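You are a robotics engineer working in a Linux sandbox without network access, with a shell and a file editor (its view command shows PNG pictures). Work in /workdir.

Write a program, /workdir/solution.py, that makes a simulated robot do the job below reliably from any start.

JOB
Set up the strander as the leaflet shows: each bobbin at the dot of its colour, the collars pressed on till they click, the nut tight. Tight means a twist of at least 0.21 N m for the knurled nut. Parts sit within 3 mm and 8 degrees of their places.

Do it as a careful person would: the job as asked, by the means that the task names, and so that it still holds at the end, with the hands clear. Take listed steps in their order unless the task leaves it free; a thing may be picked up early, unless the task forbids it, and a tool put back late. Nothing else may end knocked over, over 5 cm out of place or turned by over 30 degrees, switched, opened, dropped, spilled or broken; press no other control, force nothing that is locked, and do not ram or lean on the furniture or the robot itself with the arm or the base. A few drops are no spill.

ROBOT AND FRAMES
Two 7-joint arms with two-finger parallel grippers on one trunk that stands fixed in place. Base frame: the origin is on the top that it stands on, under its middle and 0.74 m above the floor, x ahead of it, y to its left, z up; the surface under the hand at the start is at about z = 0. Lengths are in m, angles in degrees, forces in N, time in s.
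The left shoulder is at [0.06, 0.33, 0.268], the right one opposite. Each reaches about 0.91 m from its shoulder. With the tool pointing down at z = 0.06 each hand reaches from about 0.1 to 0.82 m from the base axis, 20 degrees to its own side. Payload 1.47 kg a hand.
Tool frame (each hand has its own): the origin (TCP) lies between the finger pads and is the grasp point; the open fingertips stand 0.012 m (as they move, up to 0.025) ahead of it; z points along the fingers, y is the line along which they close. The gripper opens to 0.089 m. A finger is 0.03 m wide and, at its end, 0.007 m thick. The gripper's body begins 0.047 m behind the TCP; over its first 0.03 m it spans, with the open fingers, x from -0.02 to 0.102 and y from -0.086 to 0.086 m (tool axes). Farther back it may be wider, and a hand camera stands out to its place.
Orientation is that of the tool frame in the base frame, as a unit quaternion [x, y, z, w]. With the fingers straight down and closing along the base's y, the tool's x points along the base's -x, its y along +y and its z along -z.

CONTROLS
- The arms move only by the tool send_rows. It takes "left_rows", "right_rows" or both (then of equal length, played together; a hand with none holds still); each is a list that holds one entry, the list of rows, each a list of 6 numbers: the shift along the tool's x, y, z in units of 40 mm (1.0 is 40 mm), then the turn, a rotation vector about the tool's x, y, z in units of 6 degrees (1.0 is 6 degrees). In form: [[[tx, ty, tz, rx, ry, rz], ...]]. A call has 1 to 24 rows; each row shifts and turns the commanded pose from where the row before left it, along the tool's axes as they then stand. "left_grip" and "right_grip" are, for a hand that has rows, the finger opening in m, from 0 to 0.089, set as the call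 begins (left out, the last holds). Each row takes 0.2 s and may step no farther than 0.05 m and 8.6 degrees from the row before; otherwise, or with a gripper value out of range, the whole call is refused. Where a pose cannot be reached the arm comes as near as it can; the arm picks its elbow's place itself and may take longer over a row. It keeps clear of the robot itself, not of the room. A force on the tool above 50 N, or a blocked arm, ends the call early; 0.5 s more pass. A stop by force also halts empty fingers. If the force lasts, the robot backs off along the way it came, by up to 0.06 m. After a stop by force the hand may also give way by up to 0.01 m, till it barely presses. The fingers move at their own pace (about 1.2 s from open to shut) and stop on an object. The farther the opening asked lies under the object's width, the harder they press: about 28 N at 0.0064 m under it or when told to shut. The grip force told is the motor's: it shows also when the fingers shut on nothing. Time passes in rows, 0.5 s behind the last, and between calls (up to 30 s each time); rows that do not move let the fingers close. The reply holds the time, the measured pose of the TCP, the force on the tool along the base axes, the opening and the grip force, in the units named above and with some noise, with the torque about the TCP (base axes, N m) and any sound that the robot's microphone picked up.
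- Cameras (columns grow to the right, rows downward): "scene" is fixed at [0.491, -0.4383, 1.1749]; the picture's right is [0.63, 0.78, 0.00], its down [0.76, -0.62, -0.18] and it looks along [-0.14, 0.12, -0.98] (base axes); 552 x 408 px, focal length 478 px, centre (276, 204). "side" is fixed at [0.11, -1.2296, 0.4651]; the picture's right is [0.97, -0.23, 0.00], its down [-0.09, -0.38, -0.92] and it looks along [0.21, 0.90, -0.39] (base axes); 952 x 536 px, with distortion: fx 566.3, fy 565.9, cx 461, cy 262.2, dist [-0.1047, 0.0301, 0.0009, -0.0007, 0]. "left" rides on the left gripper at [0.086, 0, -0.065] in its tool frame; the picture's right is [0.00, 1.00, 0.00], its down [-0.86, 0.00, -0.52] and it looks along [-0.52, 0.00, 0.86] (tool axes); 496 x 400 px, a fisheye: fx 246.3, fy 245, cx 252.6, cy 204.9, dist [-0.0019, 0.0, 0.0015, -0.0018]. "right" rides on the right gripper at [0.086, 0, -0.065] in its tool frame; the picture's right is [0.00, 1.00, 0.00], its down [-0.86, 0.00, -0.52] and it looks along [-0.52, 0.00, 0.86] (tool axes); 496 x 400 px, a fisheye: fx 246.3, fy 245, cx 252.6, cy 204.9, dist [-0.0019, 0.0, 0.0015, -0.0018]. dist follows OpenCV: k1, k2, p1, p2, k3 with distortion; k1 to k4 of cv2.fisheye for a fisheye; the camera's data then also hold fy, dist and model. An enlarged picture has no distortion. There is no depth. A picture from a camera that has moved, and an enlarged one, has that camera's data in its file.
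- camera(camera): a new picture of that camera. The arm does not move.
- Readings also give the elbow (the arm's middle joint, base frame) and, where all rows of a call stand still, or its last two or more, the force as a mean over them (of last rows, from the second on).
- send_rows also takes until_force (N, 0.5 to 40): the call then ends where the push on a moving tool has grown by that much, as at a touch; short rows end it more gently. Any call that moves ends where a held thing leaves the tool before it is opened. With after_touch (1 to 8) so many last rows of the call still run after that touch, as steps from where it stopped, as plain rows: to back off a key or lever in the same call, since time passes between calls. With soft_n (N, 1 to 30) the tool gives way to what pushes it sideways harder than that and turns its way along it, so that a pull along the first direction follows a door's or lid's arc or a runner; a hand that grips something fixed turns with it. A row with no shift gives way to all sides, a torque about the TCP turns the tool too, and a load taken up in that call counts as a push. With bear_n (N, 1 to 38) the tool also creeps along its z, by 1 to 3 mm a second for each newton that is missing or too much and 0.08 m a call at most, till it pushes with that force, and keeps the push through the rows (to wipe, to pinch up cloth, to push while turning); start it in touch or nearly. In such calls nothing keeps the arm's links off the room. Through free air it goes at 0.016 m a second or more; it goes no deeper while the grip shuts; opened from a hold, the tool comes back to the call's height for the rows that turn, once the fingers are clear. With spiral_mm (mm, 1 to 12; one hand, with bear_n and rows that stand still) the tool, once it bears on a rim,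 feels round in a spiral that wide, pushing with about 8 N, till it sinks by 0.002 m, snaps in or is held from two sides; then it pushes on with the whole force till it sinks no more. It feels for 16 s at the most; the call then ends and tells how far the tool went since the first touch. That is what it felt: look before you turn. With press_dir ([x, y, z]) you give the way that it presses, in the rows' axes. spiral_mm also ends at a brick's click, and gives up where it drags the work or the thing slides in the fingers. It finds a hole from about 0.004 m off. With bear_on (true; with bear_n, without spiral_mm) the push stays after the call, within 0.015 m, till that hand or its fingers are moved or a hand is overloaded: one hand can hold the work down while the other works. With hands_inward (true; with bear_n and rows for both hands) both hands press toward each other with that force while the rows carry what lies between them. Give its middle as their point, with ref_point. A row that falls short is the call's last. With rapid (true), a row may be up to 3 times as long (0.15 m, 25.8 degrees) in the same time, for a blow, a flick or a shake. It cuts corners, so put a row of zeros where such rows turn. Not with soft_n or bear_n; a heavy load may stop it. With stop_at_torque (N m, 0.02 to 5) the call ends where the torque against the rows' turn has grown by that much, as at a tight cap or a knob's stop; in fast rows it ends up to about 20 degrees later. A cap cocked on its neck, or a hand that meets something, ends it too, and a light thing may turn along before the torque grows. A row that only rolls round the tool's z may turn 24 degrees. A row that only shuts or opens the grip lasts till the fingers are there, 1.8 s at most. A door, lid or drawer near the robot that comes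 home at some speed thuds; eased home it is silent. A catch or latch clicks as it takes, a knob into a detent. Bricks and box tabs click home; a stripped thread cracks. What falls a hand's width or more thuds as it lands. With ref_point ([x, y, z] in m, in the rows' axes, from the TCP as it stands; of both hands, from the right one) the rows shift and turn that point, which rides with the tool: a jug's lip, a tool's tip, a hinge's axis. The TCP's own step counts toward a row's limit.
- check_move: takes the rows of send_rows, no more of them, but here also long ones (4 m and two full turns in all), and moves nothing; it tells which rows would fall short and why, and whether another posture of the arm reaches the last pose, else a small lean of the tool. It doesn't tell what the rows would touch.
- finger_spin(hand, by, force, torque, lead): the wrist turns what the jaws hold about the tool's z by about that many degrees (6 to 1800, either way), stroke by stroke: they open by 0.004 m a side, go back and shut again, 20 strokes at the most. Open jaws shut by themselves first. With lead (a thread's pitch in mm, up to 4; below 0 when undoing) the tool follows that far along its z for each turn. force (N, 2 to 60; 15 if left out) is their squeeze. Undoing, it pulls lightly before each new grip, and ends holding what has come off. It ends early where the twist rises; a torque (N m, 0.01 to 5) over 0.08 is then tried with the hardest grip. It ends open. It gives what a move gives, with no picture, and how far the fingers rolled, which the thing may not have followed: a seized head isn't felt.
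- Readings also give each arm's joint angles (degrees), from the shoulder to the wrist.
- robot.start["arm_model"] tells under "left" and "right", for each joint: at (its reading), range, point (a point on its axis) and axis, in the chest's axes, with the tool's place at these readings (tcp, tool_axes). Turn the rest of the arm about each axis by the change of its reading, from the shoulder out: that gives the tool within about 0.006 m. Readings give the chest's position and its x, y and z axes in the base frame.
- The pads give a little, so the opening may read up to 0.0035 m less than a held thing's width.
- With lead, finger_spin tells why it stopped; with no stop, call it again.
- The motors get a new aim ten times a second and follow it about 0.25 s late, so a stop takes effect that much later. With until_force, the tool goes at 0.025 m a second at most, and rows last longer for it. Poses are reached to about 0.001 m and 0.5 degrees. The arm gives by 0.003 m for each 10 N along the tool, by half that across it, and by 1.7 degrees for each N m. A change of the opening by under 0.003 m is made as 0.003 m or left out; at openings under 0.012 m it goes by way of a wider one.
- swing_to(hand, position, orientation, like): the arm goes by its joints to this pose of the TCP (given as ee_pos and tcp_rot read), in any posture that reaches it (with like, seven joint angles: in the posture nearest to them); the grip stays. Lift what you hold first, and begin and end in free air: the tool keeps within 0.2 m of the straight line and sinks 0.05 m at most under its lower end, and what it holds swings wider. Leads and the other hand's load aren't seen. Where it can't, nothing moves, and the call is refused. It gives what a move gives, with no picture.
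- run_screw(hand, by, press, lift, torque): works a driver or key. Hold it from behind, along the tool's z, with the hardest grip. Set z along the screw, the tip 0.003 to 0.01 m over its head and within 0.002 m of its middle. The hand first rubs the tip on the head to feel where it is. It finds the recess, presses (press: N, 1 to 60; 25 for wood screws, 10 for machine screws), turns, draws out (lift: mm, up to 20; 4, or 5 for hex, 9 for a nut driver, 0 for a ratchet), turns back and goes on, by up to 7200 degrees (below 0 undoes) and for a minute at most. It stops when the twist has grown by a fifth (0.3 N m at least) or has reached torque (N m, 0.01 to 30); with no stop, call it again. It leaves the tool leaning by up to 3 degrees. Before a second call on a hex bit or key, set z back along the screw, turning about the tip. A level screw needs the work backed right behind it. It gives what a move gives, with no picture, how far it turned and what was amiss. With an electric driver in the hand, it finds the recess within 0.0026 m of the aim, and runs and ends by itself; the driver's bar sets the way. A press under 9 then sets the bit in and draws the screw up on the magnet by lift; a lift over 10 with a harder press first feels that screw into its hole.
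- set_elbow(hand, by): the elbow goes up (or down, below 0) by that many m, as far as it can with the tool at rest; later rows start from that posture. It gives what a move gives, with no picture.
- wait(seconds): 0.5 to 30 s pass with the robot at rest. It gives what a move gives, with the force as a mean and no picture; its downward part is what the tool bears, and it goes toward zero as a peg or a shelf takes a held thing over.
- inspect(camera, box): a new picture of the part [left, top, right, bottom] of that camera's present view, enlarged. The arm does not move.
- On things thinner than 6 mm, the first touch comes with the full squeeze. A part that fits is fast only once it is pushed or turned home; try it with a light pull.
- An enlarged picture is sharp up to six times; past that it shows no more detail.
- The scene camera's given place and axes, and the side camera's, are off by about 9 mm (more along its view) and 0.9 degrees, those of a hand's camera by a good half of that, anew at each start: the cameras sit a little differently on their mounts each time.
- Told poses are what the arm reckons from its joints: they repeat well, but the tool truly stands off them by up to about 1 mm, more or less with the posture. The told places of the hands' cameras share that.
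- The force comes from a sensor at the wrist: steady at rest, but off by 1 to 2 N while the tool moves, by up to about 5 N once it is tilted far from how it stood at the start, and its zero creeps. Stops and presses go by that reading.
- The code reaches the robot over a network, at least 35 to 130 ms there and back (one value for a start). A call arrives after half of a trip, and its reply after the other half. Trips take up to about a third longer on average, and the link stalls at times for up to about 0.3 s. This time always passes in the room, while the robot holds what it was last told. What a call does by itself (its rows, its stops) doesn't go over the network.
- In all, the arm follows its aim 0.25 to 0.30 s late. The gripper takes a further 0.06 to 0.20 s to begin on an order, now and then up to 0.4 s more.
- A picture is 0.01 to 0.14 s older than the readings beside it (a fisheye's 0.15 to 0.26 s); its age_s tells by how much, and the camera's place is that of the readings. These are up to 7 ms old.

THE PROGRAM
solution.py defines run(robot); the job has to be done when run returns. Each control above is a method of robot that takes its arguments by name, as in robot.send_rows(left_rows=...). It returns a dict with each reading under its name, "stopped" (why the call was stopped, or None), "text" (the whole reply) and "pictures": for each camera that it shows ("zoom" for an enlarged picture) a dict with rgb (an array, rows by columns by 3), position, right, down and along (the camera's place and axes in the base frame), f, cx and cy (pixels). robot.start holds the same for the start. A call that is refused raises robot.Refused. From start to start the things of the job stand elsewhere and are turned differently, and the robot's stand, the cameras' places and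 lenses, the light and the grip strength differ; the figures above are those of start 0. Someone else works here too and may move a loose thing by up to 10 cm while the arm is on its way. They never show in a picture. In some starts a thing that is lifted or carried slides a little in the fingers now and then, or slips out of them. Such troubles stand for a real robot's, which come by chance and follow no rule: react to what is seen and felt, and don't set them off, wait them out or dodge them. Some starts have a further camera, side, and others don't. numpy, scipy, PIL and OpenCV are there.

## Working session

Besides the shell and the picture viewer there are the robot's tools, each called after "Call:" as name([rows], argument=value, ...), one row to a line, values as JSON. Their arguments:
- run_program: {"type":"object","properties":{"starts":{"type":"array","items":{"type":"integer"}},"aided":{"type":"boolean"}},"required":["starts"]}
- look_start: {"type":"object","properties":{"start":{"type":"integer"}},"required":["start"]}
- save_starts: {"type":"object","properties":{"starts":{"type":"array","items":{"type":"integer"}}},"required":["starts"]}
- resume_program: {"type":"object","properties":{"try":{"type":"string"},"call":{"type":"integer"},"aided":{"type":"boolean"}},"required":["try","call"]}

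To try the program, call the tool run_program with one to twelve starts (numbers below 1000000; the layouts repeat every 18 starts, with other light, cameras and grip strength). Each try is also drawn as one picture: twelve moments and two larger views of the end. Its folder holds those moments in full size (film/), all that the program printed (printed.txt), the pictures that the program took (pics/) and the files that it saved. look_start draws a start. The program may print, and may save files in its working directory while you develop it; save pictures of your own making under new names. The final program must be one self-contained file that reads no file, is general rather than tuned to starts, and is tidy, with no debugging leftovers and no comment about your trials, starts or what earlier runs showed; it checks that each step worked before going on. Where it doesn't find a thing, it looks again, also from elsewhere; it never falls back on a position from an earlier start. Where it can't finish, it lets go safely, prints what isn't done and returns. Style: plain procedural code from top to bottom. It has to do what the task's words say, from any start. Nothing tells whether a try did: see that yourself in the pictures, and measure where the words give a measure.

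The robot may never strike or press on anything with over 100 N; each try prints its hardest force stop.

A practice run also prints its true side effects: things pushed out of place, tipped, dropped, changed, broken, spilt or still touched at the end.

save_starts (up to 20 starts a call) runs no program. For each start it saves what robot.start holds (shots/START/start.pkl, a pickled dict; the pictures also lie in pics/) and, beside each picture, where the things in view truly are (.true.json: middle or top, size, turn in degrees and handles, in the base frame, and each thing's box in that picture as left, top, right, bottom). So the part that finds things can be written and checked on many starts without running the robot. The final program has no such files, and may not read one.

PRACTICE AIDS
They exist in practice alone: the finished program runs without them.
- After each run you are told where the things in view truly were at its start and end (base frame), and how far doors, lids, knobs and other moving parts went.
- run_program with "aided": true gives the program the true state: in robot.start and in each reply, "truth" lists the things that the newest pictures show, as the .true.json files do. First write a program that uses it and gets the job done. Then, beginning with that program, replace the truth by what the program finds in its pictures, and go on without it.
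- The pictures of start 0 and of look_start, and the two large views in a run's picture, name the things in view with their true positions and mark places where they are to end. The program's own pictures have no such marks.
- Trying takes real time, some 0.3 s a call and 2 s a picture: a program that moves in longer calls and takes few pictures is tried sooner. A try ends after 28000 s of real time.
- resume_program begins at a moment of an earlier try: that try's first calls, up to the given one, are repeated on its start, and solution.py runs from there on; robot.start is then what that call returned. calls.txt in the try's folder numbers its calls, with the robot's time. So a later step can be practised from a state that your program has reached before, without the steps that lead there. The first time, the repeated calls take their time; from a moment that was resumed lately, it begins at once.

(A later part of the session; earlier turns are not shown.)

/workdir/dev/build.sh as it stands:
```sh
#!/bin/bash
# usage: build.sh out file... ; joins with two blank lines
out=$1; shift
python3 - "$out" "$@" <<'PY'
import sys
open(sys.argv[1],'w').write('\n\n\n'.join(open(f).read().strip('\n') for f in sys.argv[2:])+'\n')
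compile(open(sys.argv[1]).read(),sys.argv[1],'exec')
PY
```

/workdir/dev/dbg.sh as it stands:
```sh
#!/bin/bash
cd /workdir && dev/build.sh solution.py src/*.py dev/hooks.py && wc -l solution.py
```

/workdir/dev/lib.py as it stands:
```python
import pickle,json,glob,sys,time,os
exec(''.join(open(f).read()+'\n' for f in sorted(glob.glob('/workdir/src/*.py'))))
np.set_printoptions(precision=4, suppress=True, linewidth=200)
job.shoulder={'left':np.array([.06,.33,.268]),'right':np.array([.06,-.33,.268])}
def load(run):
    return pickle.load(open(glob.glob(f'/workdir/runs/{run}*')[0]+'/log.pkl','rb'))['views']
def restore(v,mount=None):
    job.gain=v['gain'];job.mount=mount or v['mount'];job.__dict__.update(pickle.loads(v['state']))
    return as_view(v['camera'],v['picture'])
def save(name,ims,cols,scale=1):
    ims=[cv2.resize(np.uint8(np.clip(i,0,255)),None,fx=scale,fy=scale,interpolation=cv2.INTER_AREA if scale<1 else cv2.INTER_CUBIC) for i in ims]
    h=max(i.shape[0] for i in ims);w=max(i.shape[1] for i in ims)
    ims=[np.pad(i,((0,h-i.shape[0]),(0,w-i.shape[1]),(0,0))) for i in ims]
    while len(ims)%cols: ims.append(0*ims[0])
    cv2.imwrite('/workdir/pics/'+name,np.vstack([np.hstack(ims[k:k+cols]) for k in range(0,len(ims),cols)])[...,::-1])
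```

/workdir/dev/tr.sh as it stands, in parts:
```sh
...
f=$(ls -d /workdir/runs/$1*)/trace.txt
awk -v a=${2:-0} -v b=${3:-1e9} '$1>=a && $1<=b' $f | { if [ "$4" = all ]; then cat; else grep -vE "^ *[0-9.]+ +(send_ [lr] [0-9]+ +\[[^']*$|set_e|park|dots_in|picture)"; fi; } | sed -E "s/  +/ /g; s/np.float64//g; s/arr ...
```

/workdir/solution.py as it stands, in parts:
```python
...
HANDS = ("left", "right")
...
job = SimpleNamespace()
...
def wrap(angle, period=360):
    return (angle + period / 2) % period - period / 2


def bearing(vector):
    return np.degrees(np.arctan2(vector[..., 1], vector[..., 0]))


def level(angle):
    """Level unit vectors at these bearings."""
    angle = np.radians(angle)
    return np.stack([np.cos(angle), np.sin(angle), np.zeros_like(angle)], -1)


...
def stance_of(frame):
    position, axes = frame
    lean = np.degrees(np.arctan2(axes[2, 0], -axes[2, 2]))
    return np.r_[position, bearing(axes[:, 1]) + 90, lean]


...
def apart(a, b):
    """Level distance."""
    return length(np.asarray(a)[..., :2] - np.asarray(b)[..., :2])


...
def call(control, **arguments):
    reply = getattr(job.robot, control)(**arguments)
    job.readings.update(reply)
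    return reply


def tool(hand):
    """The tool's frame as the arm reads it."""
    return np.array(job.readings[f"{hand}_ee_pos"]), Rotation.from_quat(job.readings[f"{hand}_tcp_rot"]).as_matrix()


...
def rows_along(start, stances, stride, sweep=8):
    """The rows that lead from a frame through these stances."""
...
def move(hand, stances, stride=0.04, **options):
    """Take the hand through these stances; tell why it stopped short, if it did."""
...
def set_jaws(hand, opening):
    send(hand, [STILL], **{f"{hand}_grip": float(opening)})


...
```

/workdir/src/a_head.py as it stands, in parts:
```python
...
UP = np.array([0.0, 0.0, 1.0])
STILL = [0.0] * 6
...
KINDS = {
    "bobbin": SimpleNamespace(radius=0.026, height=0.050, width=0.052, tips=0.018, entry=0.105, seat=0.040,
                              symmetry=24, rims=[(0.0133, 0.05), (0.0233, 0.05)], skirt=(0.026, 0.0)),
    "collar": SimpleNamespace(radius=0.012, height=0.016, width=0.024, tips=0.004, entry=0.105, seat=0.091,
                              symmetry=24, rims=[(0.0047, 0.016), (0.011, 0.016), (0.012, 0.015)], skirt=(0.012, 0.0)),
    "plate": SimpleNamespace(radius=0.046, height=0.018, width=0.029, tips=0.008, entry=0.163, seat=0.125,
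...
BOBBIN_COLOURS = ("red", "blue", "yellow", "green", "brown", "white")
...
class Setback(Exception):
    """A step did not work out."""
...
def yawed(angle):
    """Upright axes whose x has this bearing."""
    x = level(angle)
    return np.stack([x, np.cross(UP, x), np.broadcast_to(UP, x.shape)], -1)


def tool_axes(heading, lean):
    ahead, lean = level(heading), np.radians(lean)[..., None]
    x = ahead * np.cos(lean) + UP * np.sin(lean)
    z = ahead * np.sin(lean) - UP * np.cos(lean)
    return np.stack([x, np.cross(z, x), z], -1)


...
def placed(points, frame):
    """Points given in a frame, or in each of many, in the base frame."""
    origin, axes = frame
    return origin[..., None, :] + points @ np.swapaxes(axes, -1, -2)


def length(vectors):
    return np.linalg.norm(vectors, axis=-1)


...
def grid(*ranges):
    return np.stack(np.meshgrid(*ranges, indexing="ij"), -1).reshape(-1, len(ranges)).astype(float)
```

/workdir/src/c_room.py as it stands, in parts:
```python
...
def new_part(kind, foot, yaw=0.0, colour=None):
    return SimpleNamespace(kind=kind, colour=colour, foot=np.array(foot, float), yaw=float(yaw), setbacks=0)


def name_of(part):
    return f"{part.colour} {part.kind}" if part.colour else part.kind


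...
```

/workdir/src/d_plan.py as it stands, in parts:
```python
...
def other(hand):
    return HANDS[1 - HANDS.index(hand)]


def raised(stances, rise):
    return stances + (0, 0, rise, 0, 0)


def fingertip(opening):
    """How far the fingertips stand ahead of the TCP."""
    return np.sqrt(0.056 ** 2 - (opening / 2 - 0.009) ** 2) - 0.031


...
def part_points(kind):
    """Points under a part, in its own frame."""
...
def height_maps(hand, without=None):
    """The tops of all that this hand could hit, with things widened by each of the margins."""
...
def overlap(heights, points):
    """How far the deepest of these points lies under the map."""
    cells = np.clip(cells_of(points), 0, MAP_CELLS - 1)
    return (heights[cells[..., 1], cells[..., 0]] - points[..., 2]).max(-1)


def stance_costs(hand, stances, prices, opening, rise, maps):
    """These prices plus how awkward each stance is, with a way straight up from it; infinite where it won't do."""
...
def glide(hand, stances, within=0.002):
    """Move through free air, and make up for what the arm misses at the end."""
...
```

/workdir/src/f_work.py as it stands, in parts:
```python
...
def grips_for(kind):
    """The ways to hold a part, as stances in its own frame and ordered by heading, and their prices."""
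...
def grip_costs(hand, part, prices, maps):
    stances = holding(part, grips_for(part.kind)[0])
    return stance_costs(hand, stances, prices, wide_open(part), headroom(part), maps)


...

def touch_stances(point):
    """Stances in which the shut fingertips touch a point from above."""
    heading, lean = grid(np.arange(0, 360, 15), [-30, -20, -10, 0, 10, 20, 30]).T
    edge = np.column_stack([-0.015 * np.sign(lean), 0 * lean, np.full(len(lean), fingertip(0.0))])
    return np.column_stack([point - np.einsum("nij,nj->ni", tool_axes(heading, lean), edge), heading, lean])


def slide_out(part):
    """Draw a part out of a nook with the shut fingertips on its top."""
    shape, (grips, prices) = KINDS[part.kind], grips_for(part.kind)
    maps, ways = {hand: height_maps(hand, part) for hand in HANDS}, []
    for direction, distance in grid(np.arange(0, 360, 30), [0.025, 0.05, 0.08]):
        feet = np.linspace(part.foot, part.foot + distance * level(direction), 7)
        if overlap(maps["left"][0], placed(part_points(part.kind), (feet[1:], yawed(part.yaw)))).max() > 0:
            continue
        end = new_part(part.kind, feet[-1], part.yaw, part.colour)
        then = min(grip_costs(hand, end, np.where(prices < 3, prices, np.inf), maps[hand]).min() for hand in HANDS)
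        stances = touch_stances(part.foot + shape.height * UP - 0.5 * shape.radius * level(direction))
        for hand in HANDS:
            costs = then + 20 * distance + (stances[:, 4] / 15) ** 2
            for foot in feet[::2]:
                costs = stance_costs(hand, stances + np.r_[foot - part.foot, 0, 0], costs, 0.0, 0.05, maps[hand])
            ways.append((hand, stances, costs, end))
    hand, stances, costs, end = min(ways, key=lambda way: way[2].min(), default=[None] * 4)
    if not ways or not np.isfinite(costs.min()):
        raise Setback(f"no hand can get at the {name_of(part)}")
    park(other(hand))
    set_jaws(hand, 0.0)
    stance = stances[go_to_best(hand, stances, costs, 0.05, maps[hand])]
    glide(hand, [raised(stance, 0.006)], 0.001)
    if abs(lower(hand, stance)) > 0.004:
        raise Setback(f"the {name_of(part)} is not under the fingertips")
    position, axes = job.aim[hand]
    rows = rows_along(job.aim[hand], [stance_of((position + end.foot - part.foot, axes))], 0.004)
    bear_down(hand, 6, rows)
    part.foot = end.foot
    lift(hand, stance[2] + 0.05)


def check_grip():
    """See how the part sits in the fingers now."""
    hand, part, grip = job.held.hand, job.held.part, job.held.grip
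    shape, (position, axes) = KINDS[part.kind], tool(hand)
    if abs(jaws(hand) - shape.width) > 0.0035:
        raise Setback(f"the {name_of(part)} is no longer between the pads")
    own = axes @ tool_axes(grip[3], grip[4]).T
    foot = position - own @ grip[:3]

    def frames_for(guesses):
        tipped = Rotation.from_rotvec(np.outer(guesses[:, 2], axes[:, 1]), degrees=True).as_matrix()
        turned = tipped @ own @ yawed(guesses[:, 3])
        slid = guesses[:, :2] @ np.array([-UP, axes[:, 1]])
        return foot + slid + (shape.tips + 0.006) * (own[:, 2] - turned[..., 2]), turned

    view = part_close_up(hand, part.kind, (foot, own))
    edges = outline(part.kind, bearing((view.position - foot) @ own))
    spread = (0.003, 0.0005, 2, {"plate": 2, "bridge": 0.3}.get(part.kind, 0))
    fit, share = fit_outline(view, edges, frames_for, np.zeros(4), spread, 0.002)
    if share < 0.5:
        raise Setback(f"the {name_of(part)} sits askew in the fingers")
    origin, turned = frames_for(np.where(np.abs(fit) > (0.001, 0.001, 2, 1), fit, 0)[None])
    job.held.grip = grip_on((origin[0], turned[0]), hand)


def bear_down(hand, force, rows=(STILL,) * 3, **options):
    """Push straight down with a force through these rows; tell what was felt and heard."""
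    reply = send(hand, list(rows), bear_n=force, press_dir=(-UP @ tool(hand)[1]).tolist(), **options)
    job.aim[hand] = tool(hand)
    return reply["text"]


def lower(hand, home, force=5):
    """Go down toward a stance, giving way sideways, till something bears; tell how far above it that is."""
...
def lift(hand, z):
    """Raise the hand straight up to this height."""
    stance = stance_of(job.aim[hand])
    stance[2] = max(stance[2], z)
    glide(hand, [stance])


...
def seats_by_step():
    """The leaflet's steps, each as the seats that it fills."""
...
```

```bash
cd /workdir; python3 -c "
import pickle;s=pickle.load(open('shots/13/start.pkl','rb'));m=s['arm_model']['right'];print(m['range'],m['at'])"
cat > dev/z_exp1.py <<'E'
import re
def run(robot):
    np.set_printoptions(precision=3, suppress=True, linewidth=200)
    chest = np.array(robot.start["chest position"])
    vars(job).update(robot=robot, readings=dict(robot.start), aim={},shoulder={hand: chest + robot.start["arm_model"][hand]["point"][0] for hand in HANDS})
    for h in HANDS: job.aim[h]=tool(h)
    def show(tag,h='right'):
        r=job.readings
        print(tag,'t %.0f'%r['time_s'],stance_of(tool(h)),np.round(r[h+'_joint angles']).astype(int),np.array(r[h+'_elbow']),[l[:200] for l in r['text'].split('\n') if l and not l.startswith(('left_', 'right_', 'chest', 'time_s', 'right joints', 'left joints', 'truth'))])
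    def polar(h,az,r,z,tw=0):
        s=job.shoulder[h]; st=stance_of(job.aim[h]); a0=bearing(st[:3]-s)
        t0=wrap(st[3]-a0); t0=tw+wrap(t0-tw)
        P=np.linspace([a0,apart(st,s),st[2],t0],[az,r,z,tw],20)
        way=np.array([[*(s[:2]+p[1]*level(p[0])[:2]),p[2],p[0]+p[3],0] for p in P])
        move(h,way)
    polar('left',95,0.42,0.36)
    h='right'
    polar(h,-95,0.35,0.33,90);call('set_elbow',hand=h,by=0.15);show('park')
    J=np.array(job.readings[h+'_joint angles'])
    like=J*(1,1,1,1,1,-1,1)+(0,0,0,0,180,0,-180*np.sign(J[6]))
    p,ax=tool(h)
    call('swing_to',hand=h,position=p.tolist(),orientation=Rotation.from_matrix(ax).as_quat().tolist(),like=like.tolist());show('swung')
    job.aim[h]=tool(h)
    set_jaws(h,0.034)
    s=job.shoulder[h]
    for tw in (90,135,180,225,270,45):
        out=[]
        for z in (0.03,0.1,0.2):
            a=-95.
            way=[np.r_[(s+0.3*level(a))[:2],0.25,a+t,0] for t in np.linspace(90,tw,3)]+[np.r_[(s+d*level(a))[:2],z,a+tw,0] for d in np.arange(0.28,0.075,-0.01)]
            t=robot.check_move(right_rows=[rows_along(job.aim[h],way,1.0,180)])['text']
            m=re.search(r'\(row (\d+): ([^;]*)',t)
            out.append('%d %s'%(32-int(m[1]),m[2][:40]) if m else '-')
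        print(tw,out)
    for r,z in ((0.25,0.15),(0.2,0.05),(0.17,0.04),(0.15,0.04),(0.15,0.1),(0.3,0.2),(0.45,0.2)):
        polar(h,-95,r,z,90);show((r,z))
    polar(h,-60,0.35,0.33,90);show('side')
    call('set_elbow',hand=h,by=0.15);show('elbow')
E
dev/build.sh solution.py src/*.py dev/z_exp1.py
```

```text
[[-175.0, 175.0], [-116.0, 118.0], [-175.0, 175.0], [-3.0, 181.0], [-175.0, 175.0], [-95.0, 178.0], [-175.0, 175.0]] [-85.31, -14.9, -2.97, 111.32, -0.76, 83.59, 91.89]
```

Call:
run_program(starts=[2], aided=true)

```text
start 2: the program ran to its end; ended at 66 s after 34 calls; force stops 0; side effects: none; picture: runs/018_start2/film.png
truly, at the start (base frame, m): red core bobbin middle [0.421, 0.155, 0.025], turned 151.0 degrees; blue core bobbin middle [0.233, 0.125, 0.025], turned -145.0 degrees; yellow core bobbin middle [0.347, 0.313, 0.025], turned -119.0 degrees; green core bobbin middle [0.586, 0.277, 0.025], turned -120.0 degrees; brown core bobbin middle [0.219, 0.272, 0.025], turned 3.0 degrees; white core bobbin middle [0.333, 0.212, 0.025], turned -117.0 degrees; lay plate middle [0.451, -0.234, 0.009], turned 11.0 degrees; die bridge middle [0.327, -0.555, 0.008], turned -157.0 degrees; closing die middle [0.363, -0.426, 0.011], turned -140.0 degrees; locking collar middle [0.184, -0.094, 0.008], turned 123.0 degrees; locking collar middle [0.184, -0.269, 0.008], turned 37.0 degrees; locking collar middle [0.29, -0.369, 0.008], turned 172.0 degrees; locking collar middle [0.304, -0.238, 0.008], turned 160.0 degrees; locking collar middle [0.297, -0.294, 0.008], turned 149.0 degrees; locking collar middle [0.353, -0.298, 0.008], turned 145.0 degrees; knurled nut middle [0.488, -0.346, 0.011], turned 22.0 degrees
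truly, at the end (base frame, m): red core bobbin middle [0.421, 0.155, 0.025], turned 151.0 degrees; blue core bobbin middle [0.233, 0.125, 0.025], turned -145.0 degrees; yellow core bobbin middle [0.347, 0.313, 0.025], turned -119.0 degrees; green core bobbin middle [0.586, 0.277, 0.025], turned -120.0 degrees; brown core bobbin middle [0.219, 0.272, 0.025], turned 3.0 degrees; white core bobbin middle [0.333, 0.212, 0.025], turned -117.0 degrees; lay plate middle [0.451, -0.234, 0.009], turned 11.0 degrees; die bridge middle [0.327, -0.555, 0.008], turned -157.0 degrees; closing die middle [0.363, -0.426, 0.011], turned -140.0 degrees; locking collar middle [0.184, -0.094, 0.008], turned 123.0 degrees; locking collar middle [0.184, -0.269, 0.008], turned 37.0 degrees; locking collar middle [0.29, -0.369, 0.008], turned 172.0 degrees; locking collar middle [0.304, -0.238, 0.008], turned 160.0 degrees; locking collar middle [0.297, -0.294, 0.008], turned 149.0 degrees; locking collar middle [0.353, -0.298, 0.008], turned 145.0 degrees; knurled nut middle [0.488, -0.346, 0.011], turned 22.0 degrees
park t 20 [ 0.03  -0.678  0.33  -4.929  0.219] [-71 -27 -19 124  -8  82 -82] [ 0.015 -0.253  0.552] ['right hand out of reach, approached as far as the arm can: row 1']
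swung t 25 [ 0.03  -0.679  0.331 -4.815 -0.005] [-141    7   51   95  174  -81   96] [ 0.033 -0.405  0.555] []
90 ['17 joint 1, 5 at its end (1 is at the shoul', "19 the arm would meet the robot's body", "19 the arm would meet the robot's body"]
135 ["21 the arm would meet the robot's body", "18 the arm would meet the robot's body", "19 the arm would meet the robot's body"]
180 ["22 the arm would meet the robot's body", "17 the arm would meet the robot's body", "25 the arm would meet the robot's body"]
225 ["22 the arm would meet the robot's body", "17 the arm would meet the robot's body", "22 the arm would meet the robot's body"]
270 ["22 the arm would meet the robot's body", "17 the arm would meet the robot's body", "19 the arm would meet the robot's body"]
45 ['29 joint 1, 7 at its end (1 is at the shoul', '29 joint 1, 7 at its end (1 is at the shoul', '29 joint 1, 7 at its end (1 is at the shoul']
(0.25, 0.15) t 32 [ 0.039 -0.578  0.15  -4.929  0.114] [-175   56  112  146  127  -73  156] [-0.166 -0.398  0.45 ] []
(0.2, 0.05) t 37 [ 0.043 -0.533  0.06  -4.929  0.   ] [-175   54  103  162  114  -60  169] [-0.166 -0.401  0.448] ["right hand out of reach, approached as far as the arm can: row 19 (row 19: the arm would meet the robot's body; short by 0.006 m and 0.0 degrees)"]
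(0.17, 0.04) t 41 [ 0.043 -0.533  0.06  -4.929  0.114] [-175   54  103  162  114  -60  169] [-0.166 -0.401  0.448] []
(0.15, 0.04) t 46 [ 0.043 -0.533  0.06  -4.929  0.114] [-175   54  103  162  114  -60  169] [-0.166 -0.401  0.448] []
(0.15, 0.1) t 51 [ 0.043 -0.533  0.121 -4.929  0.   ] [-175   67  115  158  121  -77  169] [-0.196 -0.398  0.403] []
(0.3, 0.2) t 55 [ 0.029 -0.682  0.221 -5.273  0.109] [-160   50  101  115  131  -82  141] [-0.125 -0.453  0.466] []
(0.45, 0.2) t 60 [ 0.017 -0.832  0.22  -5.158  0.219] [-124   56   72   65  129  -90  120] [-0.041 -0.566  0.419] []
side t 64 [ 0.231 -0.687  0.351 29.907  0.052] [-115   35   86   81  145  -95  117] [ 0.036 -0.508  0.506] []
elbow t 66 [ 0.23  -0.688  0.351 29.796 -0.029] [-102   20   53   79  164  -89  100] [ 0.074 -0.468  0.532] ['right hand out of reach, approached as far as the arm can: row 1']
```

```bash
cd /workdir; cat > /tmp/p.py <<'E'
exec(open('/workdir/dev/lib.py').read())
W=pickle.load(open('dev/worlds.pkl','rb'))
spindles_by_colour=lambda:dict(zip(BOBBIN_COLOURS,range(6)))
for L,xy in ((13,(0.216,-0.335)),):
 for full in (0,1):
    vars(job).update(copy.deepcopy(W[L]));job.seated=[];job.snags=[]
    steps=seats_by_step()
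    if full: job.seated=steps[0];job.loose=[p for p in job.loose if p.kind!='bobbin']
    p=min(job.loose,key=lambda p:apart(p.foot,xy));maps=height_maps('right',p)
    for off in ((0,0,0),(-0.006,0,0),(-0.005,-0.005,0),(0,0.006,0),(-0.004,0.004,0)):
      heading, lean = grid(np.arange(0, 360, 10), [-50,-40,-30, -20, -10, 0, 10, 20, 30,40,50]).T
      edge = np.column_stack([-0.015 * np.sign(lean), 0 * lean, np.full(len(lean), fingertip(0.0))])
      st=np.column_stack([p.foot+0.016*UP+off - np.einsum("nij,nj->ni", tool_axes(heading, lean), edge), heading, lean])
      c=stance_costs('right',st,0,0.0,0.05,maps)
      print(full,off,[(int(st[i,3]),int(st[i,4]),round(c[i],1)) for i in np.argsort(c)[:6] if np.isfinite(c[i])])
    for R in (0.06,0.07,0.08,0.09,0.1,0.11):
      PARKED_RADIUS=R;g,pr=grips_for('collar');c=grip_costs('left',p,pr,height_maps('left',p));print('  far',R,c.min().round(1),g[c.argmin(),3:],end='')
    print()
E
python3 /tmp/p.py | sed 's/np.float64//g'
```

```text
0 (0, 0, 0) [(10, -20, (0.7)), (20, -20, (0.7)), (290, -50, (0.7)), (110, 50, (1.2)), (220, 20, (1.3)), (0, -20, (3.7))]
0 (-0.006, 0, 0) [(350, -20, (0.7)), (300, -50, (0.7)), (300, -40, (0.7)), (290, -50, (0.7)), (300, -30, (0.7)), (290, -40, (0.7))]
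0 (-0.005, -0.005, 0) [(0, -20, (0.7)), (300, -50, (0.7)), (300, -40, (0.7)), (290, -50, (0.7)), (300, -30, (0.7)), (290, -40, (0.7))]
0 (0, 0.006, 0) [(220, 20, (1.3)), (10, -20, (3.7)), (20, -20, (3.7)), (290, -50, (3.7)), (110, 50, (4.2))]
0 (-0.004, 0.004, 0) [(10, -20, (0.7)), (20, -20, (0.7)), (290, -50, (0.7)), (110, 50, (1.2)), (220, 20, (1.3)), (0, -20, (3.7))]
  far 0.06 1.3 [90.  0.]  far 0.07 1.3 [90.  0.]  far 0.08 1.3 [90.  0.]  far 0.09 4.9 [255. -10.]  far 0.1 4.9 [255. -10.]  far 0.11 inf [  0. -42.]
1 (0, 0, 0) []
1 (-0.006, 0, 0) [(270, -50, (0.7)), (90, 50, (1.1)), (280, -50, (3.7)), (260, -50, (3.7)), (270, -40, (3.7)), (250, -50, (3.9))]
1 (-0.005, -0.005, 0) [(280, -50, (0.7)), (270, -50, (0.7)), (270, -40, (0.7)), (90, 40, (1.1)), (90, 50, (1.1)), (100, 50, (1.2))]
1 (0, 0.006, 0) []
1 (-0.004, 0.004, 0) []
  far 0.06 1.3 [90.  0.]  far 0.07 1.3 [90.  0.]  far 0.08 1.3 [90.  0.]  far 0.09 inf [  0. -42.]  far 0.1 inf [  0. -42.]  far 0.11 inf [  0. -42.]
```

```bash
cd /workdir; python3 - <<'E'
p='src/f_work.py'; s=open(p).read()
i=s.index('def touch_stances'); j=s.index('def check_grip')
s=s[:i]+'''def touch_stances(point):
    """Stances in which the shut fingertips touch a point from above."""
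    heading, lean = grid(np.arange(0, 360, 15), np.arange(-50, 51, 10)).T
    edge = np.column_stack([-0.015 * np.sign(lean), 0 * lean, np.full(len(lean), fingertip(0.0))])
    return np.column_stack([point - np.einsum("nij,nj->ni", tool_axes(heading, lean), edge), heading, lean])


def slide_out(part):
    """Draw a part out of a nook with the shut fingertips on its top."""
    shape, (_, prices) = KINDS[part.kind], grips_for(part.kind)
    maps, ways = {hand: height_maps(hand, part) for hand in HANDS}, []
    offsets = shape.radius * grid([-0.5, 0], [-0.5, 0, 0.5], [0])
    for direction, distance in grid(np.arange(0, 360, 30), [0.03, 0.06, 0.09]):
        shifts = np.linspace(0, distance, 7)[:, None] * level(direction)
        if overlap(maps["left"][0], placed(part_points(part.kind), (part.foot + shifts[1:], yawed(part.yaw)))).max() > 0:
            continue
        end = new_part(part.kind, part.foot + shifts[-1], part.yaw, part.colour)
        then = min(grip_costs(hand, end, np.where(prices < 3, prices, np.inf), maps[hand]).min() for hand in HANDS)
        touches = placed(offsets, (part.foot + shape.height * UP, yawed(direction)))
        stances = np.concatenate([touch_stances(touch) for touch in touches])
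        off_centre = np.repeat(length(offsets / shape.radius - (-0.5, 0, 0)), len(stances) // len(offsets))
        for hand in HANDS:
            costs = then + 20 * distance + (stances[:, 4] / 30) ** 2 + 3 * off_centre
            for shift in shifts[::2]:
                costs = stance_costs(hand, stances + np.r_[shift, 0, 0], costs, 0.0, 0.05, maps[hand])
            ways.append((costs.min(), hand, stances, costs, shifts[-1]))
    cost, hand, stances, costs, shift = min(ways, key=lambda way: way[0], default=[np.inf] * 5)
    if not np.isfinite(cost):
        raise Setback(f"no hand can get at the {name_of(part)}")
    park(other(hand))
    set_jaws(hand, 0.0)
    stance = stances[go_to_best(hand, stances, costs, 0.05, maps[hand])]
    glide(hand, [raised(stance, 0.02)], 0.001)
    if abs(lower(hand, stance)) > 0.004:
        raise Setback(f"the {name_of(part)} is not under the fingertips")
    position, axes = job.aim[hand]
    bear_down(hand, 5, [STILL] + rows_along(job.aim[hand], [stance_of((position + shift, axes))], 0.005))
    part.foot = part.foot + shift
    lift(hand, stance[2] + 0.05)


'''+s[j:]
open(p,'w').write(s)
E
cat > /tmp/p.py <<'E'
exec(open('/workdir/dev/lib.py').read())
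W=pickle.load(open('dev/worlds.pkl','rb'))
spindles_by_colour=lambda:dict(zip(BOBBIN_COLOURS,range(6)))
class Stop(Exception):pass
def park(h): pass
def set_jaws(h,o): pass
def go_to_best(hand,stances,costs,rise,maps):
    print('   slide',hand,stances[costs.argmin()],costs.min().round(1),sys._getframe(1).f_locals['shift'],time.time()-t0);raise Stop
for L in (0,12,13,4,17,1):
  for full in (1,):
    vars(job).update(copy.deepcopy(W[L]));job.seated=[];job.snags=[];job.random=np.random.default_rng(0)
    steps=seats_by_step()
    if full: job.seated=steps[0];job.loose=[p for p in job.loose if p.kind!='bobbin']
    g,pr=grips_for('collar')
    C=[(min((grip_costs(h,p,pr,height_maps(h,p)).min(),h,g[grip_costs(h,p,pr,height_maps(h,p)).argmin()][3:].tolist()) for h in HANDS),p) for p in job.loose if p.kind=='collar']
    c,p=max(C,key=lambda c:c[0][0]);print(L,'full' if full else 'empty',c,p.foot);t0=time.time()
    try: slide_out(p)
    except Stop: pass
    except Setback as e: print('   ',e)
E
python3 /tmp/p.py; dev/dbg.sh
```

```text
0 full (np.float64(11.108080771312636), 'right', [135.0, 10.0]) [ 0.235 -0.374  0.   ]
   slide right [  0.2378  -0.368    0.0445 285.     -30.    ] 3.6 [-0.03  -0.052  0.   ] 1.0160765647888184
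12 full (np.float64(inf), 'left', [0.0, -42.0]) [ 0.24  -0.371  0.   ]
   slide right [  0.2346  -0.3672   0.0445 285.     -30.    ] 5.7 [-0.03  -0.052  0.   ] 0.9032044410705566
13 full (np.float64(inf), 'left', [0.0, -42.0]) [ 0.216 -0.335  0.   ]
    no hand can get at the collar
4 full (np.float64(10.701008506998814), 'left', [285.0, -10.0]) [ 0.413 -0.055  0.   ]
   slide left [  0.4221  -0.0603   0.0425 330.      10.    ] 3.5 [0.06 0.   0.  ] 4.464597225189209
17 full (np.float64(12.92619840246195), 'right', [60.0, -42.0]) [ 0.327 -0.223  0.   ]
   slide right [  0.3181  -0.2248   0.0445 330.     -30.    ] 5.5 [ 0.0779 -0.045   0.    ] 3.0607855319976807
1 full (np.float64(4.991830246285349), 'right', [120.0, -10.0]) [ 0.278 -0.424  0.   ]
   slide right [  0.2778  -0.4172   0.0445 285.     -30.    ] 2.9 [-0.   -0.06  0.  ] 3.4967401027679443
1460 solution.py
```

```bash
cd /workdir; cat > /tmp/p.py <<'E'
exec(open('/workdir/dev/lib.py').read())
W=pickle.load(open('dev/worlds.pkl','rb'))
spindles_by_colour=lambda:dict(zip(BOBBIN_COLOURS,range(6)))
vars(job).update(copy.deepcopy(W[13]));job.seated=[];job.snags=[]
steps=seats_by_step();job.seated=steps[0];job.loose=[p for p in job.loose if p.kind!='bobbin']
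part=min(job.loose,key=lambda p:apart(p.foot,(0.216,-0.335)))
shape, (_, prices) = KINDS[part.kind], grips_for(part.kind)
maps = {hand: height_maps(hand, part) for hand in HANDS}
offsets = shape.radius * grid([-0.5, 0], [-0.5, 0, 0.5], [0])
for direction, distance in grid([120,150,210,240,270,300], [0.03, 0.06, 0.09,0.13]):
        shifts = np.linspace(0, distance, 7)[:, None] * level(direction)
        ov=overlap(maps["left"][0], placed(part_points(part.kind), (part.foot + shifts[1:], yawed(part.yaw)))).max()
        end = new_part(part.kind, part.foot + shifts[-1], part.yaw, part.colour)
        then = min(grip_costs(hand, end, np.where(prices < 3, prices, np.inf), maps[hand]).min() for hand in HANDS)
        touches = placed(offsets, (part.foot + shape.height * UP, yawed(direction)))
        stances = np.concatenate([touch_stances(touch) for touch in touches]);costs=0;o=[]
        for shift in shifts[::2]:
            costs = stance_costs('right', stances + np.r_[shift, 0, 0], costs, 0.0, 0.05, maps['right']);o.append(round(costs.min(),1))
        print(direction,distance,ov.round(3),round(then,1),*o)
E
python3 /tmp/p.py
```

```text
120.0 0.03 2.0 inf 0.7 1.4 2.1 2.8
120.0 0.06 2.0 inf 0.7 1.4 2.1 3.1
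120.0 0.09 2.0 inf 0.7 1.4 2.4 inf
120.0 0.13 2.0 2.4 0.7 1.4 7.1 inf
150.0 0.03 2.0 inf 0.7 1.4 2.1 2.1
150.0 0.06 2.0 inf 0.7 1.4 2.1 5.8
150.0 0.09 2.0 inf 0.7 0.7 5.1 inf
150.0 0.13 2.0 inf 0.7 1.4 inf inf
210.0 0.03 2.0 inf inf inf inf inf
210.0 0.06 2.0 3.0 inf inf inf inf
210.0 0.09 2.0 inf inf inf inf inf
210.0 0.13 2.0 inf inf inf inf inf
240.0 0.03 2.0 3.5 3.7 4.4 5.1 5.1
240.0 0.06 2.0 2.4 3.7 4.4 4.4 4.4
240.0 0.09 2.0 2.4 3.7 3.7 3.7 3.7
240.0 0.13 2.0 1.5 3.7 3.7 3.7 3.7
270.0 0.03 2.0 3.8 0.7 1.4 3.5 4.0
270.0 0.06 2.0 2.1 0.7 2.3 2.8 3.3
270.0 0.09 2.0 1.1 0.7 1.6 2.2 2.7
270.0 0.13 2.0 1.0 0.7 1.6 2.2 3.7
300.0 0.03 2.0 inf 0.7 1.4 2.1 4.6
300.0 0.06 0.02 inf 0.7 1.4 3.4 4.6
300.0 0.09 0.02 4.5 0.7 2.3 3.5 4.6
300.0 0.13 0.02 0.6 0.7 2.3 6.5 6.5
```

```bash
cd /workdir; python3 - <<'E'
def edit(p,*pairs):
    s=open(p).read()
    for a,b in pairs:
        assert a in s,(p,a)
        s=s.replace(a,b,1)
    open(p,'w').write(s)
edit('src/f_work.py',('''        if overlap(maps["left"][0], placed(part_points(part.kind), (part.foot + shifts[1:], yawed(part.yaw)))).max() > 0:
            continue
''','''        track = placed(part_points(part.kind), (part.foot + shifts[1:], yawed(part.yaw)))
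        if all(overlap(maps[hand][0], track).max() > 0 for hand in HANDS):
            continue
'''))
E
dev/dbg.sh
```

```text
1461 solution.py
```

Call:
run_program(starts=[0,12,13,15,5,17], aided=true)

```text
start 0: the program ran to its end; ended at 1818 s after 1184 calls; force stops 0; side effects: none; picture: runs/019_start0/film.png
truly, at the start (base frame, m): red core bobbin middle [0.435, -0.111, 0.025], turned 43.0 degrees; blue core bobbin middle [0.182, -0.038, 0.025], turned 56.0 degrees; yellow core bobbin middle [0.331, 0.079, 0.025], turned -159.0 degrees; green core bobbin middle [0.543, 0.009, 0.025], turned 21.0 degrees; brown core bobbin middle [0.223, 0.085, 0.025], turned 39.0 degrees; white core bobbin middle [0.271, -0.008, 0.025], turned -79.0 degrees; lay plate middle [0.458, -0.696, 0.009], turned -98.0 degrees; die bridge middle [0.148, -0.581, 0.008], turned -54.0 degrees; closing die middle [0.45, -0.46, 0.011], turned 164.0 degrees; locking collar middle [0.235, -0.374, 0.008], turned 63.0 degrees; locking collar middle [0.422, -0.407, 0.008], turned -20.0 degrees; locking collar middle [0.406, -0.518, 0.008], turned -179.0 degrees; locking collar middle [0.282, -0.501, 0.008], turned 165.0 degrees; locking collar middle [0.347, -0.452, 0.008], turned -177.0 degrees; locking collar middle [0.445, -0.564, 0.008], turned -126.0 degrees; knurled nut middle [0.61, -0.556, 0.011], turned 39.0 degrees
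truly, at the end (base frame, m): red core bobbin middle [0.238, -0.25, 0.065], turned 43.0 degrees; blue core bobbin middle [0.281, -0.326, 0.065], turned 10.0 degrees; yellow core bobbin middle [0.369, -0.326, 0.065], turned -159.0 degrees; green core bobbin middle [0.413, -0.251, 0.065], turned 5.0 degrees; brown core bobbin middle [0.369, -0.174, 0.065], turned 40.0 degrees; white core bobbin middle [0.281, -0.174, 0.065], turned -49.0 degrees; lay plate middle [0.325, -0.25, 0.134], turned -90.0 degrees; die bridge middle [0.326, -0.25, 0.193], turned -90.0 degrees; closing die middle [0.458, -0.429, 0.012], turned 164.0 degrees; locking collar middle [0.369, -0.174, 0.099], turned 153.0 degrees; locking collar middle [0.369, -0.326, 0.099], turned -21.0 degrees; locking collar middle [0.281, -0.174, 0.099], turned -165.0 degrees; locking collar middle [0.281, -0.326, 0.099], turned -178.0 degrees; locking collar middle [0.413, -0.25, 0.099], turned -176.0 degrees; locking collar middle [0.237, -0.25, 0.099], turned -127.0 degrees; knurled nut middle [0.325, -0.25, 0.153], turned 21.0 degrees
Setback: the right hand was stopped in row 2 (right hand): the held thing left the tool; the commanded pose is now the measured one.
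Setback: the die is not to be found.
Setback: the die is not to be found.
Setback: the die is not to be found.
Traceback (most recent call last):
  File "solution.py", line 1456, in run
    _run(robot)
    ~~~~^^^^^^^
  File "solution.py", line 1363, in run
    assemble()
    ~~~~~~~~^^
  File "solution.py", line 1345, in assemble
    mount(seat)
    ~~~~~^^^^^^
  File "solution.py", line 1405, in g
    r = f(*a, **k)
  File "solution.py", line 1432, in mount
    return _mount(seat)
  File "solution.py", line 1281, in mount
    part, hand, costs, goal = plan([find(seat)], seat)
                                    ~~~~^^^^^^
  File "solution.py", line 1049, in find
    raise Setback(f"the {name_of(seat)} is not to be found")
<run_path>.Setback: the die is not to be found

real 1420 s, robot 1818 s

start 12: the program ran to its end; ended at 1233 s after 835 calls; force stops 0; side effects: none; picture: runs/019_start12/film.png
truly, at the start (base frame, m): red core bobbin middle [0.44, -0.112, 0.025], turned 168.0 degrees; blue core bobbin middle [0.213, -0.096, 0.025], turned -173.0 degrees; yellow core bobbin middle [0.367, 0.097, 0.025], turned 161.0 degrees; green core bobbin middle [0.43, -0.02, 0.025], turned -96.0 degrees; brown core bobbin middle [0.169, -0.009, 0.025], turned 145.0 degrees; white core bobbin middle [0.325, 0.0, 0.025], turned -123.0 degrees; lay plate middle [0.63, -0.583, 0.009], turned -62.0 degrees; die bridge middle [0.208, -0.746, 0.008], turned 162.0 degrees; closing die middle [0.19, -0.483, 0.011], turned -21.0 degrees; locking collar middle [0.24, -0.371, 0.008], turned -159.0 degrees; locking collar middle [0.315, -0.434, 0.008], turned -142.0 degrees; locking collar middle [0.146, -0.524, 0.008], turned 7.0 degrees; locking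 collar middle [0.47, -0.341, 0.008], turned -109.0 degrees; locking collar middle [0.371, -0.453, 0.008], turned 157.0 degrees; locking collar middle [0.381, -0.541, 0.008], turned -84.0 degrees; knurled nut middle [0.438, -0.468, 0.011], turned 152.0 degrees
truly, at the end (base frame, m): red core bobbin middle [0.237, -0.25, 0.065], turned 168.0 degrees; blue core bobbin middle [0.281, -0.326, 0.065], turned 127.0 degrees; yellow core bobbin middle [0.369, -0.326, 0.065], turned 161.0 degrees; green core bobbin middle [0.412, -0.25, 0.065], turned -111.0 degrees; brown core bobbin middle [0.369, -0.174, 0.065], turned 145.0 degrees; white core bobbin middle [0.281, -0.174, 0.065], turned -153.0 degrees; lay plate middle [0.325, -0.25, 0.134], turned -30.0 degrees; die bridge middle [0.325, -0.251, 0.193], turned -90.0 degrees; closing die middle [0.325, -0.251, 0.203], turned -20.0 degrees; locking collar middle [0.369, -0.174, 0.099], turned 102.0 degrees; locking collar middle [0.413, -0.25, 0.099], turned -157.0 degrees; locking collar middle [0.237, -0.25, 0.099], turned 53.0 degrees; locking collar middle [0.369, -0.326, 0.099], turned -48.0 degrees; locking collar middle [0.281, -0.326, 0.099], turned 157.0 degrees; locking collar middle [0.281, -0.174, 0.099], turned -70.0 degrees; knurled nut middle [0.325, -0.25, 0.153], turned 136.0 degrees
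The strander is set up.
real 1034 s, robot 1233 s

start 13: the program ran to its end; ended at 202 s after 132 calls; force stops 0; side effects: none; picture: runs/019_start13/film.png
truly, at the start (base frame, m): red core bobbin middle [0.436, -0.015, 0.025], turned 79.0 degrees; blue core bobbin middle [0.163, -0.018, 0.025], turned 95.0 degrees; yellow core bobbin middle [0.363, 0.096, 0.025], turned 99.0 degrees; green core bobbin middle [0.588, 0.102, 0.025], turned 173.0 degrees; brown core bobbin middle [0.281, 0.061, 0.025], turned -88.0 degrees; white core bobbin middle [0.429, -0.092, 0.025], turned 100.0 degrees; lay plate middle [0.371, -0.678, 0.009], turned -21.0 degrees; die bridge middle [0.095, -0.59, 0.008], turned -64.0 degrees; closing die middle [0.464, -0.548, 0.011], turned 32.0 degrees; locking collar middle [0.216, -0.335, 0.008], turned 135.0 degrees; locking collar middle [0.215, -0.506, 0.008], turned -180.0 degrees; locking collar middle [0.223, -0.612, 0.008], turned 151.0 degrees; locking collar middle [0.368, -0.44, 0.008], turned -157.0 degrees; locking collar middle [0.339, -0.544, 0.008], turned 172.0 degrees; locking collar middle [0.412, -0.575, 0.008], turned -178.0 degrees; knurled nut middle [0.454, -0.418, 0.011], turned -141.0 degrees
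truly, at the end (base frame, m): red core bobbin middle [0.478, -0.055, 0.026], turned 54.0 degrees; blue core bobbin middle [0.163, -0.018, 0.025], turned 95.0 degrees; yellow core bobbin middle [0.363, 0.096, 0.025], turned 99.0 degrees; green core bobbin middle [0.588, 0.102, 0.025], turned 173.0 degrees; brown core bobbin middle [0.281, 0.061, 0.025], turned -88.0 degrees; white core bobbin middle [0.429, -0.092, 0.025], turned 100.0 degrees; lay plate middle [0.371, -0.678, 0.009], turned -21.0 degrees; die bridge middle [0.095, -0.59, 0.008], turned -64.0 degrees; closing die middle [0.464, -0.548, 0.011], turned 32.0 degrees; locking collar middle [0.216, -0.335, 0.008], turned 135.0 degrees; locking collar middle [0.215, -0.506, 0.008], turned -180.0 degrees; locking collar middle [0.223, -0.612, 0.008], turned 151.0 degrees; locking collar middle [0.368, -0.44, 0.008], turned -157.0 degrees; locking collar middle [0.339, -0.544, 0.008], turned 172.0 degrees; locking collar middle [0.412, -0.575, 0.008], turned -178.0 degrees; knurled nut middle [0.454, -0.418, 0.011], turned -141.0 degrees
Setback: the right hand was stopped in row 2 (right hand): the held thing left the tool; the commanded pose is now the measured one.
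File "solution.py", line 1345, in assemble
    mount(seat)
    ~~~~~^^^^^^
  File "solution.py", line 1405, in g
    r = f(*a, **k)
  File "solution.py", line 1432, in mount
    return _mount(seat)
  File "solution.py", line 1285, in mount
    take(hand, part, costs)
    ~~~~^^^^^^^^^^^^^^^^^^^
  File "solution.py", line 1405, in g
    r = f(*a, **k)
  File "solution.py", line 1092, in take
    glide(hand, [raised(stance, rise)])
    ~~~~~^^^^^^^^^^^^^^^^^^^^^^^^^^^^^^
  File "solution.py", line 728, in glide
    raise Setback(f"the {hand} hand was {stopped}")
<run_path>.Setback: the right hand was stopped in row 2 (right hand): the held thing left the tool; the commanded pose is now the measured one

During handling of the above exception, another exception occurred:

Traceback (most recent call last):
  File "solution.py", line 1456, in run
    _run(robot)
    ~~~~^^^^^^^
  File "solution.py", line 1363, in run
    assemble()
    ~~~~~~~~^^
  File "solution.py", line 1353, in assemble
    recover()
    ~~~~~~~^^
  File "solution.py", line 1405, in g
    r = f(*a, **k)
  File "solution.py", line 1315, in recover
    lift(hand, 0.1)
    ~~~~^^^^^^^^^^^
  File "solution.py", line 1222, in lift
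    glide(hand, [stance])
    ~~~~~^^^^^^^^^^^^^^^^
  File "solution.py", line 728, in glide
    raise Setback(f"the {hand} hand was {stopped}")
<run_path>.Setback: the right hand was stopped in row 1 (right hand): the held thing left the tool; the commanded pose is now the measured one

real 160 s, robot 202 s

start 15: the program ran to its end; ended at 1349 s after 918 calls; force stops 0; side effects: none; picture: runs/019_start15/film.png
truly, at the start (base frame, m): red core bobbin middle [0.716, -0.147, 0.025], turned -70.0 degrees; blue core bobbin middle [0.657, 0.173, 0.025], turned 144.0 degrees; yellow core bobbin middle [0.866, -0.011, 0.025], turned 127.0 degrees; green core bobbin middle [0.795, -0.289, 0.025], turned 172.0 degrees; brown core bobbin middle [0.812, 0.081, 0.025], turned 78.0 degrees; white core bobbin middle [0.796, -0.128, 0.025], turned 88.0 degrees; lay plate middle [0.365, -0.163, 0.009], turned -180.0 degrees; die bridge middle [0.425, 0.179, 0.008], turned -5.0 degrees; closing die middle [0.185, -0.1, 0.011], turned 0.0 degrees; locking collar middle [0.369, -0.067, 0.008], turned 104.0 degrees; locking collar middle [0.262, 0.066, 0.008], turned 71.0 degrees; locking collar middle [0.202, 0.103, 0.008], turned -106.0 degrees; locking collar middle [0.325, -0.018, 0.008], turned 172.0 degrees; locking collar middle [0.272, -0.159, 0.008], turned 105.0 degrees; locking collar middle [0.229, 0.004, 0.008], turned -141.0 degrees; knurled nut middle [0.129, -0.134, 0.011], turned 51.0 degrees
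truly, at the end (base frame, m): red core bobbin middle [0.55, 0.062, 0.065], turned -25.0 degrees; blue core bobbin middle [0.473, 0.019, 0.065], turned 159.0 degrees; yellow core bobbin middle [0.474, -0.069, 0.065], turned 96.0 degrees; green core bobbin middle [0.551, -0.113, 0.065], turned -68.0 degrees; brown core bobbin middle [0.626, -0.068, 0.065], turned 47.0 degrees; white core bobbin middle [0.626, 0.018, 0.065], turned 73.0 degrees; lay plate middle [0.55, -0.025, 0.134], turned 180.0 degrees; die bridge middle [0.55, -0.025, 0.193], turned 0.0 degrees; closing die middle [0.551, -0.025, 0.203], turned 0.0 degrees; locking collar middle [0.626, -0.069, 0.099], turned 103.0 degrees; locking collar middle [0.626, 0.019, 0.099], turned 86.0 degrees; locking collar middle [0.474, 0.019, 0.099], turned -106.0 degrees; locking collar middle [0.474, -0.069, 0.099], turned 172.0 degrees; locking collar middle [0.55, -0.113, 0.099], turned 106.0 degrees; locking collar middle [0.55, 0.063, 0.099], turned -140.0 degrees; knurled nut middle [0.55, -0.025, 0.153], turned 33.0 degrees
The strander is set up.
real 1091 s, robot 1349 s

start 5: the program ran to its end; ended at 1520 s after 940 calls; force stops 0; side effects: none; picture: runs/019_start5/film.png
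truly, at the start (base frame, m): red core bobbin middle [0.436, 0.15, 0.025], turned 158.0 degrees; blue core bobbin middle [0.199, 0.329, 0.025], turned -147.0 degrees; yellow core bobbin middle [0.412, 0.353, 0.025], turned -176.0 degrees; green core bobbin middle [0.429, 0.439, 0.025], turned 106.0 degrees; brown core bobbin middle [0.149, 0.436, 0.025], turned -109.0 degrees; white core bobbin middle [0.334, 0.289, 0.025], turned 163.0 degrees; lay plate middle [0.488, -0.191, 0.009], turned 65.0 degrees; die bridge middle [0.164, 0.05, 0.008], turned 99.0 degrees; closing die middle [0.167, -0.299, 0.011], turned -172.0 degrees; locking collar middle [0.39, -0.167, 0.008], turned -165.0 degrees; locking collar middle [0.202, -0.157, 0.008], turned -172.0 degrees; locking collar middle [0.27, -0.241, 0.008], turned -165.0 degrees; locking collar middle [0.237, -0.107, 0.008], turned 172.0 degrees; locking collar middle [0.311, -0.188, 0.008], turned -171.0 degrees; locking collar middle [0.449, -0.324, 0.008], turned 19.0 degrees; knurled nut middle [0.347, -0.338, 0.011], turned 46.0 degrees
truly, at the end (base frame, m): red core bobbin middle [0.237, 0.049, 0.065], turned 158.0 degrees; blue core bobbin middle [0.281, -0.026, 0.065], turned 47.0 degrees; yellow core bobbin middle [0.368, -0.026, 0.065], turned 170.0 degrees; green core bobbin middle [0.413, 0.049, 0.065], turned 121.0 degrees; brown core bobbin middle [0.369, 0.126, 0.065], turned -124.0 degrees; white core bobbin middle [0.282, 0.126, 0.065], turned -167.0 degrees; lay plate middle [0.325, 0.05, 0.134], turned 90.0 degrees; die bridge middle [0.325, 0.05, 0.193], turned 90.0 degrees; closing die middle [0.326, 0.05, 0.203], turned -172.0 degrees; locking collar middle [0.281, 0.126, 0.099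], turned -165.0 degrees; locking collar middle [0.413, 0.05, 0.099], turned -168.0 degrees; locking collar middle [0.369, -0.026, 0.099], turned -166.0 degrees; locking collar middle [0.369, 0.126, 0.099], turned -143.0 degrees; locking collar middle [0.237, 0.05, 0.099], turned -171.0 degrees; locking collar middle [0.281, -0.026, 0.099], turned 34.0 degrees; knurled nut middle [0.325, 0.05, 0.153], turned 28.0 degrees
Setback: the left hand falls short.
The strander is set up.
real 1228 s, robot 1520 s

start 17: the program ran to its end; ended at 1421 s after 913 calls; force stops 0; side effects: none; picture: runs/019_start17/film.png
truly, at the start (base frame, m): red core bobbin middle [0.435, 0.136, 0.025], turned -73.0 degrees; blue core bobbin middle [0.227, 0.098, 0.025], turned -156.0 degrees; yellow core bobbin middle [0.385, 0.263, 0.025], turned 66.0 degrees; green core bobbin middle [0.494, 0.295, 0.025], turned -132.0 degrees; brown core bobbin middle [0.135, 0.247, 0.025], turned -24.0 degrees; white core bobbin middle [0.258, 0.189, 0.025], turned 151.0 degrees; lay plate middle [0.452, -0.21, 0.009], turned -133.0 degrees; die bridge middle [0.232, -0.512, 0.008], turned 105.0 degrees; closing die middle [0.182, -0.113, 0.011], turned 30.0 degrees; locking collar middle [0.231, -0.263, 0.008], turned -77.0 degrees; locking collar middle [0.275, -0.32, 0.008], turned -177.0 degrees; locking collar middle [0.39, -0.496, 0.008], turned -39.0 degrees; locking collar middle [0.321, -0.281, 0.008], turned -148.0 degrees; locking collar middle [0.327, -0.223, 0.008], turned -148.0 degrees; locking collar middle [0.361, -0.402, 0.008], turned -42.0 degrees; knurled nut middle [0.627, -0.329, 0.011], turned -1.0 degrees
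truly, at the end (base frame, m): red core bobbin middle [0.237, -0.05, 0.065], turned -148.0 degrees; blue core bobbin middle [0.281, -0.127, 0.065], turned -141.0 degrees; yellow core bobbin middle [0.369, -0.126, 0.065], turned 85.0 degrees; green core bobbin middle [0.413, -0.051, 0.065], turned -132.0 degrees; brown core bobbin middle [0.369, 0.026, 0.065], turned -6.0 degrees; white core bobbin middle [0.281, 0.026, 0.065], turned 156.0 degrees; lay plate middle [0.325, -0.05, 0.134], turned -150.0 degrees; die bridge middle [0.325, -0.051, 0.193], turned 90.0 degrees; closing die middle [0.325, -0.051, 0.203], turned -45.0 degrees; locking collar middle [0.413, -0.05, 0.099], turned -78.0 degrees; locking collar middle [0.369, -0.126, 0.099], turned -162.0 degrees; locking collar middle [0.237, -0.05, 0.099], turned -40.0 degrees; locking collar middle [0.281, -0.126, 0.099], turned -133.0 degrees; locking collar middle [0.369, 0.026, 0.099], turned -87.0 degrees; locking collar middle [0.281, 0.026, 0.099], turned -42.0 degrees; knurled nut middle [0.325, -0.05, 0.153], turned -20.0 degrees
Setback: the left hand was stopped in row 7 (left hand): the held thing left the tool; the commanded pose is now the measured one.
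Setback: the right hand was stopped in row 2 (right hand): the held thing left the tool; the commanded pose is now the measured one.
The strander is set up.
real 1163 s, robot 1421 s
```

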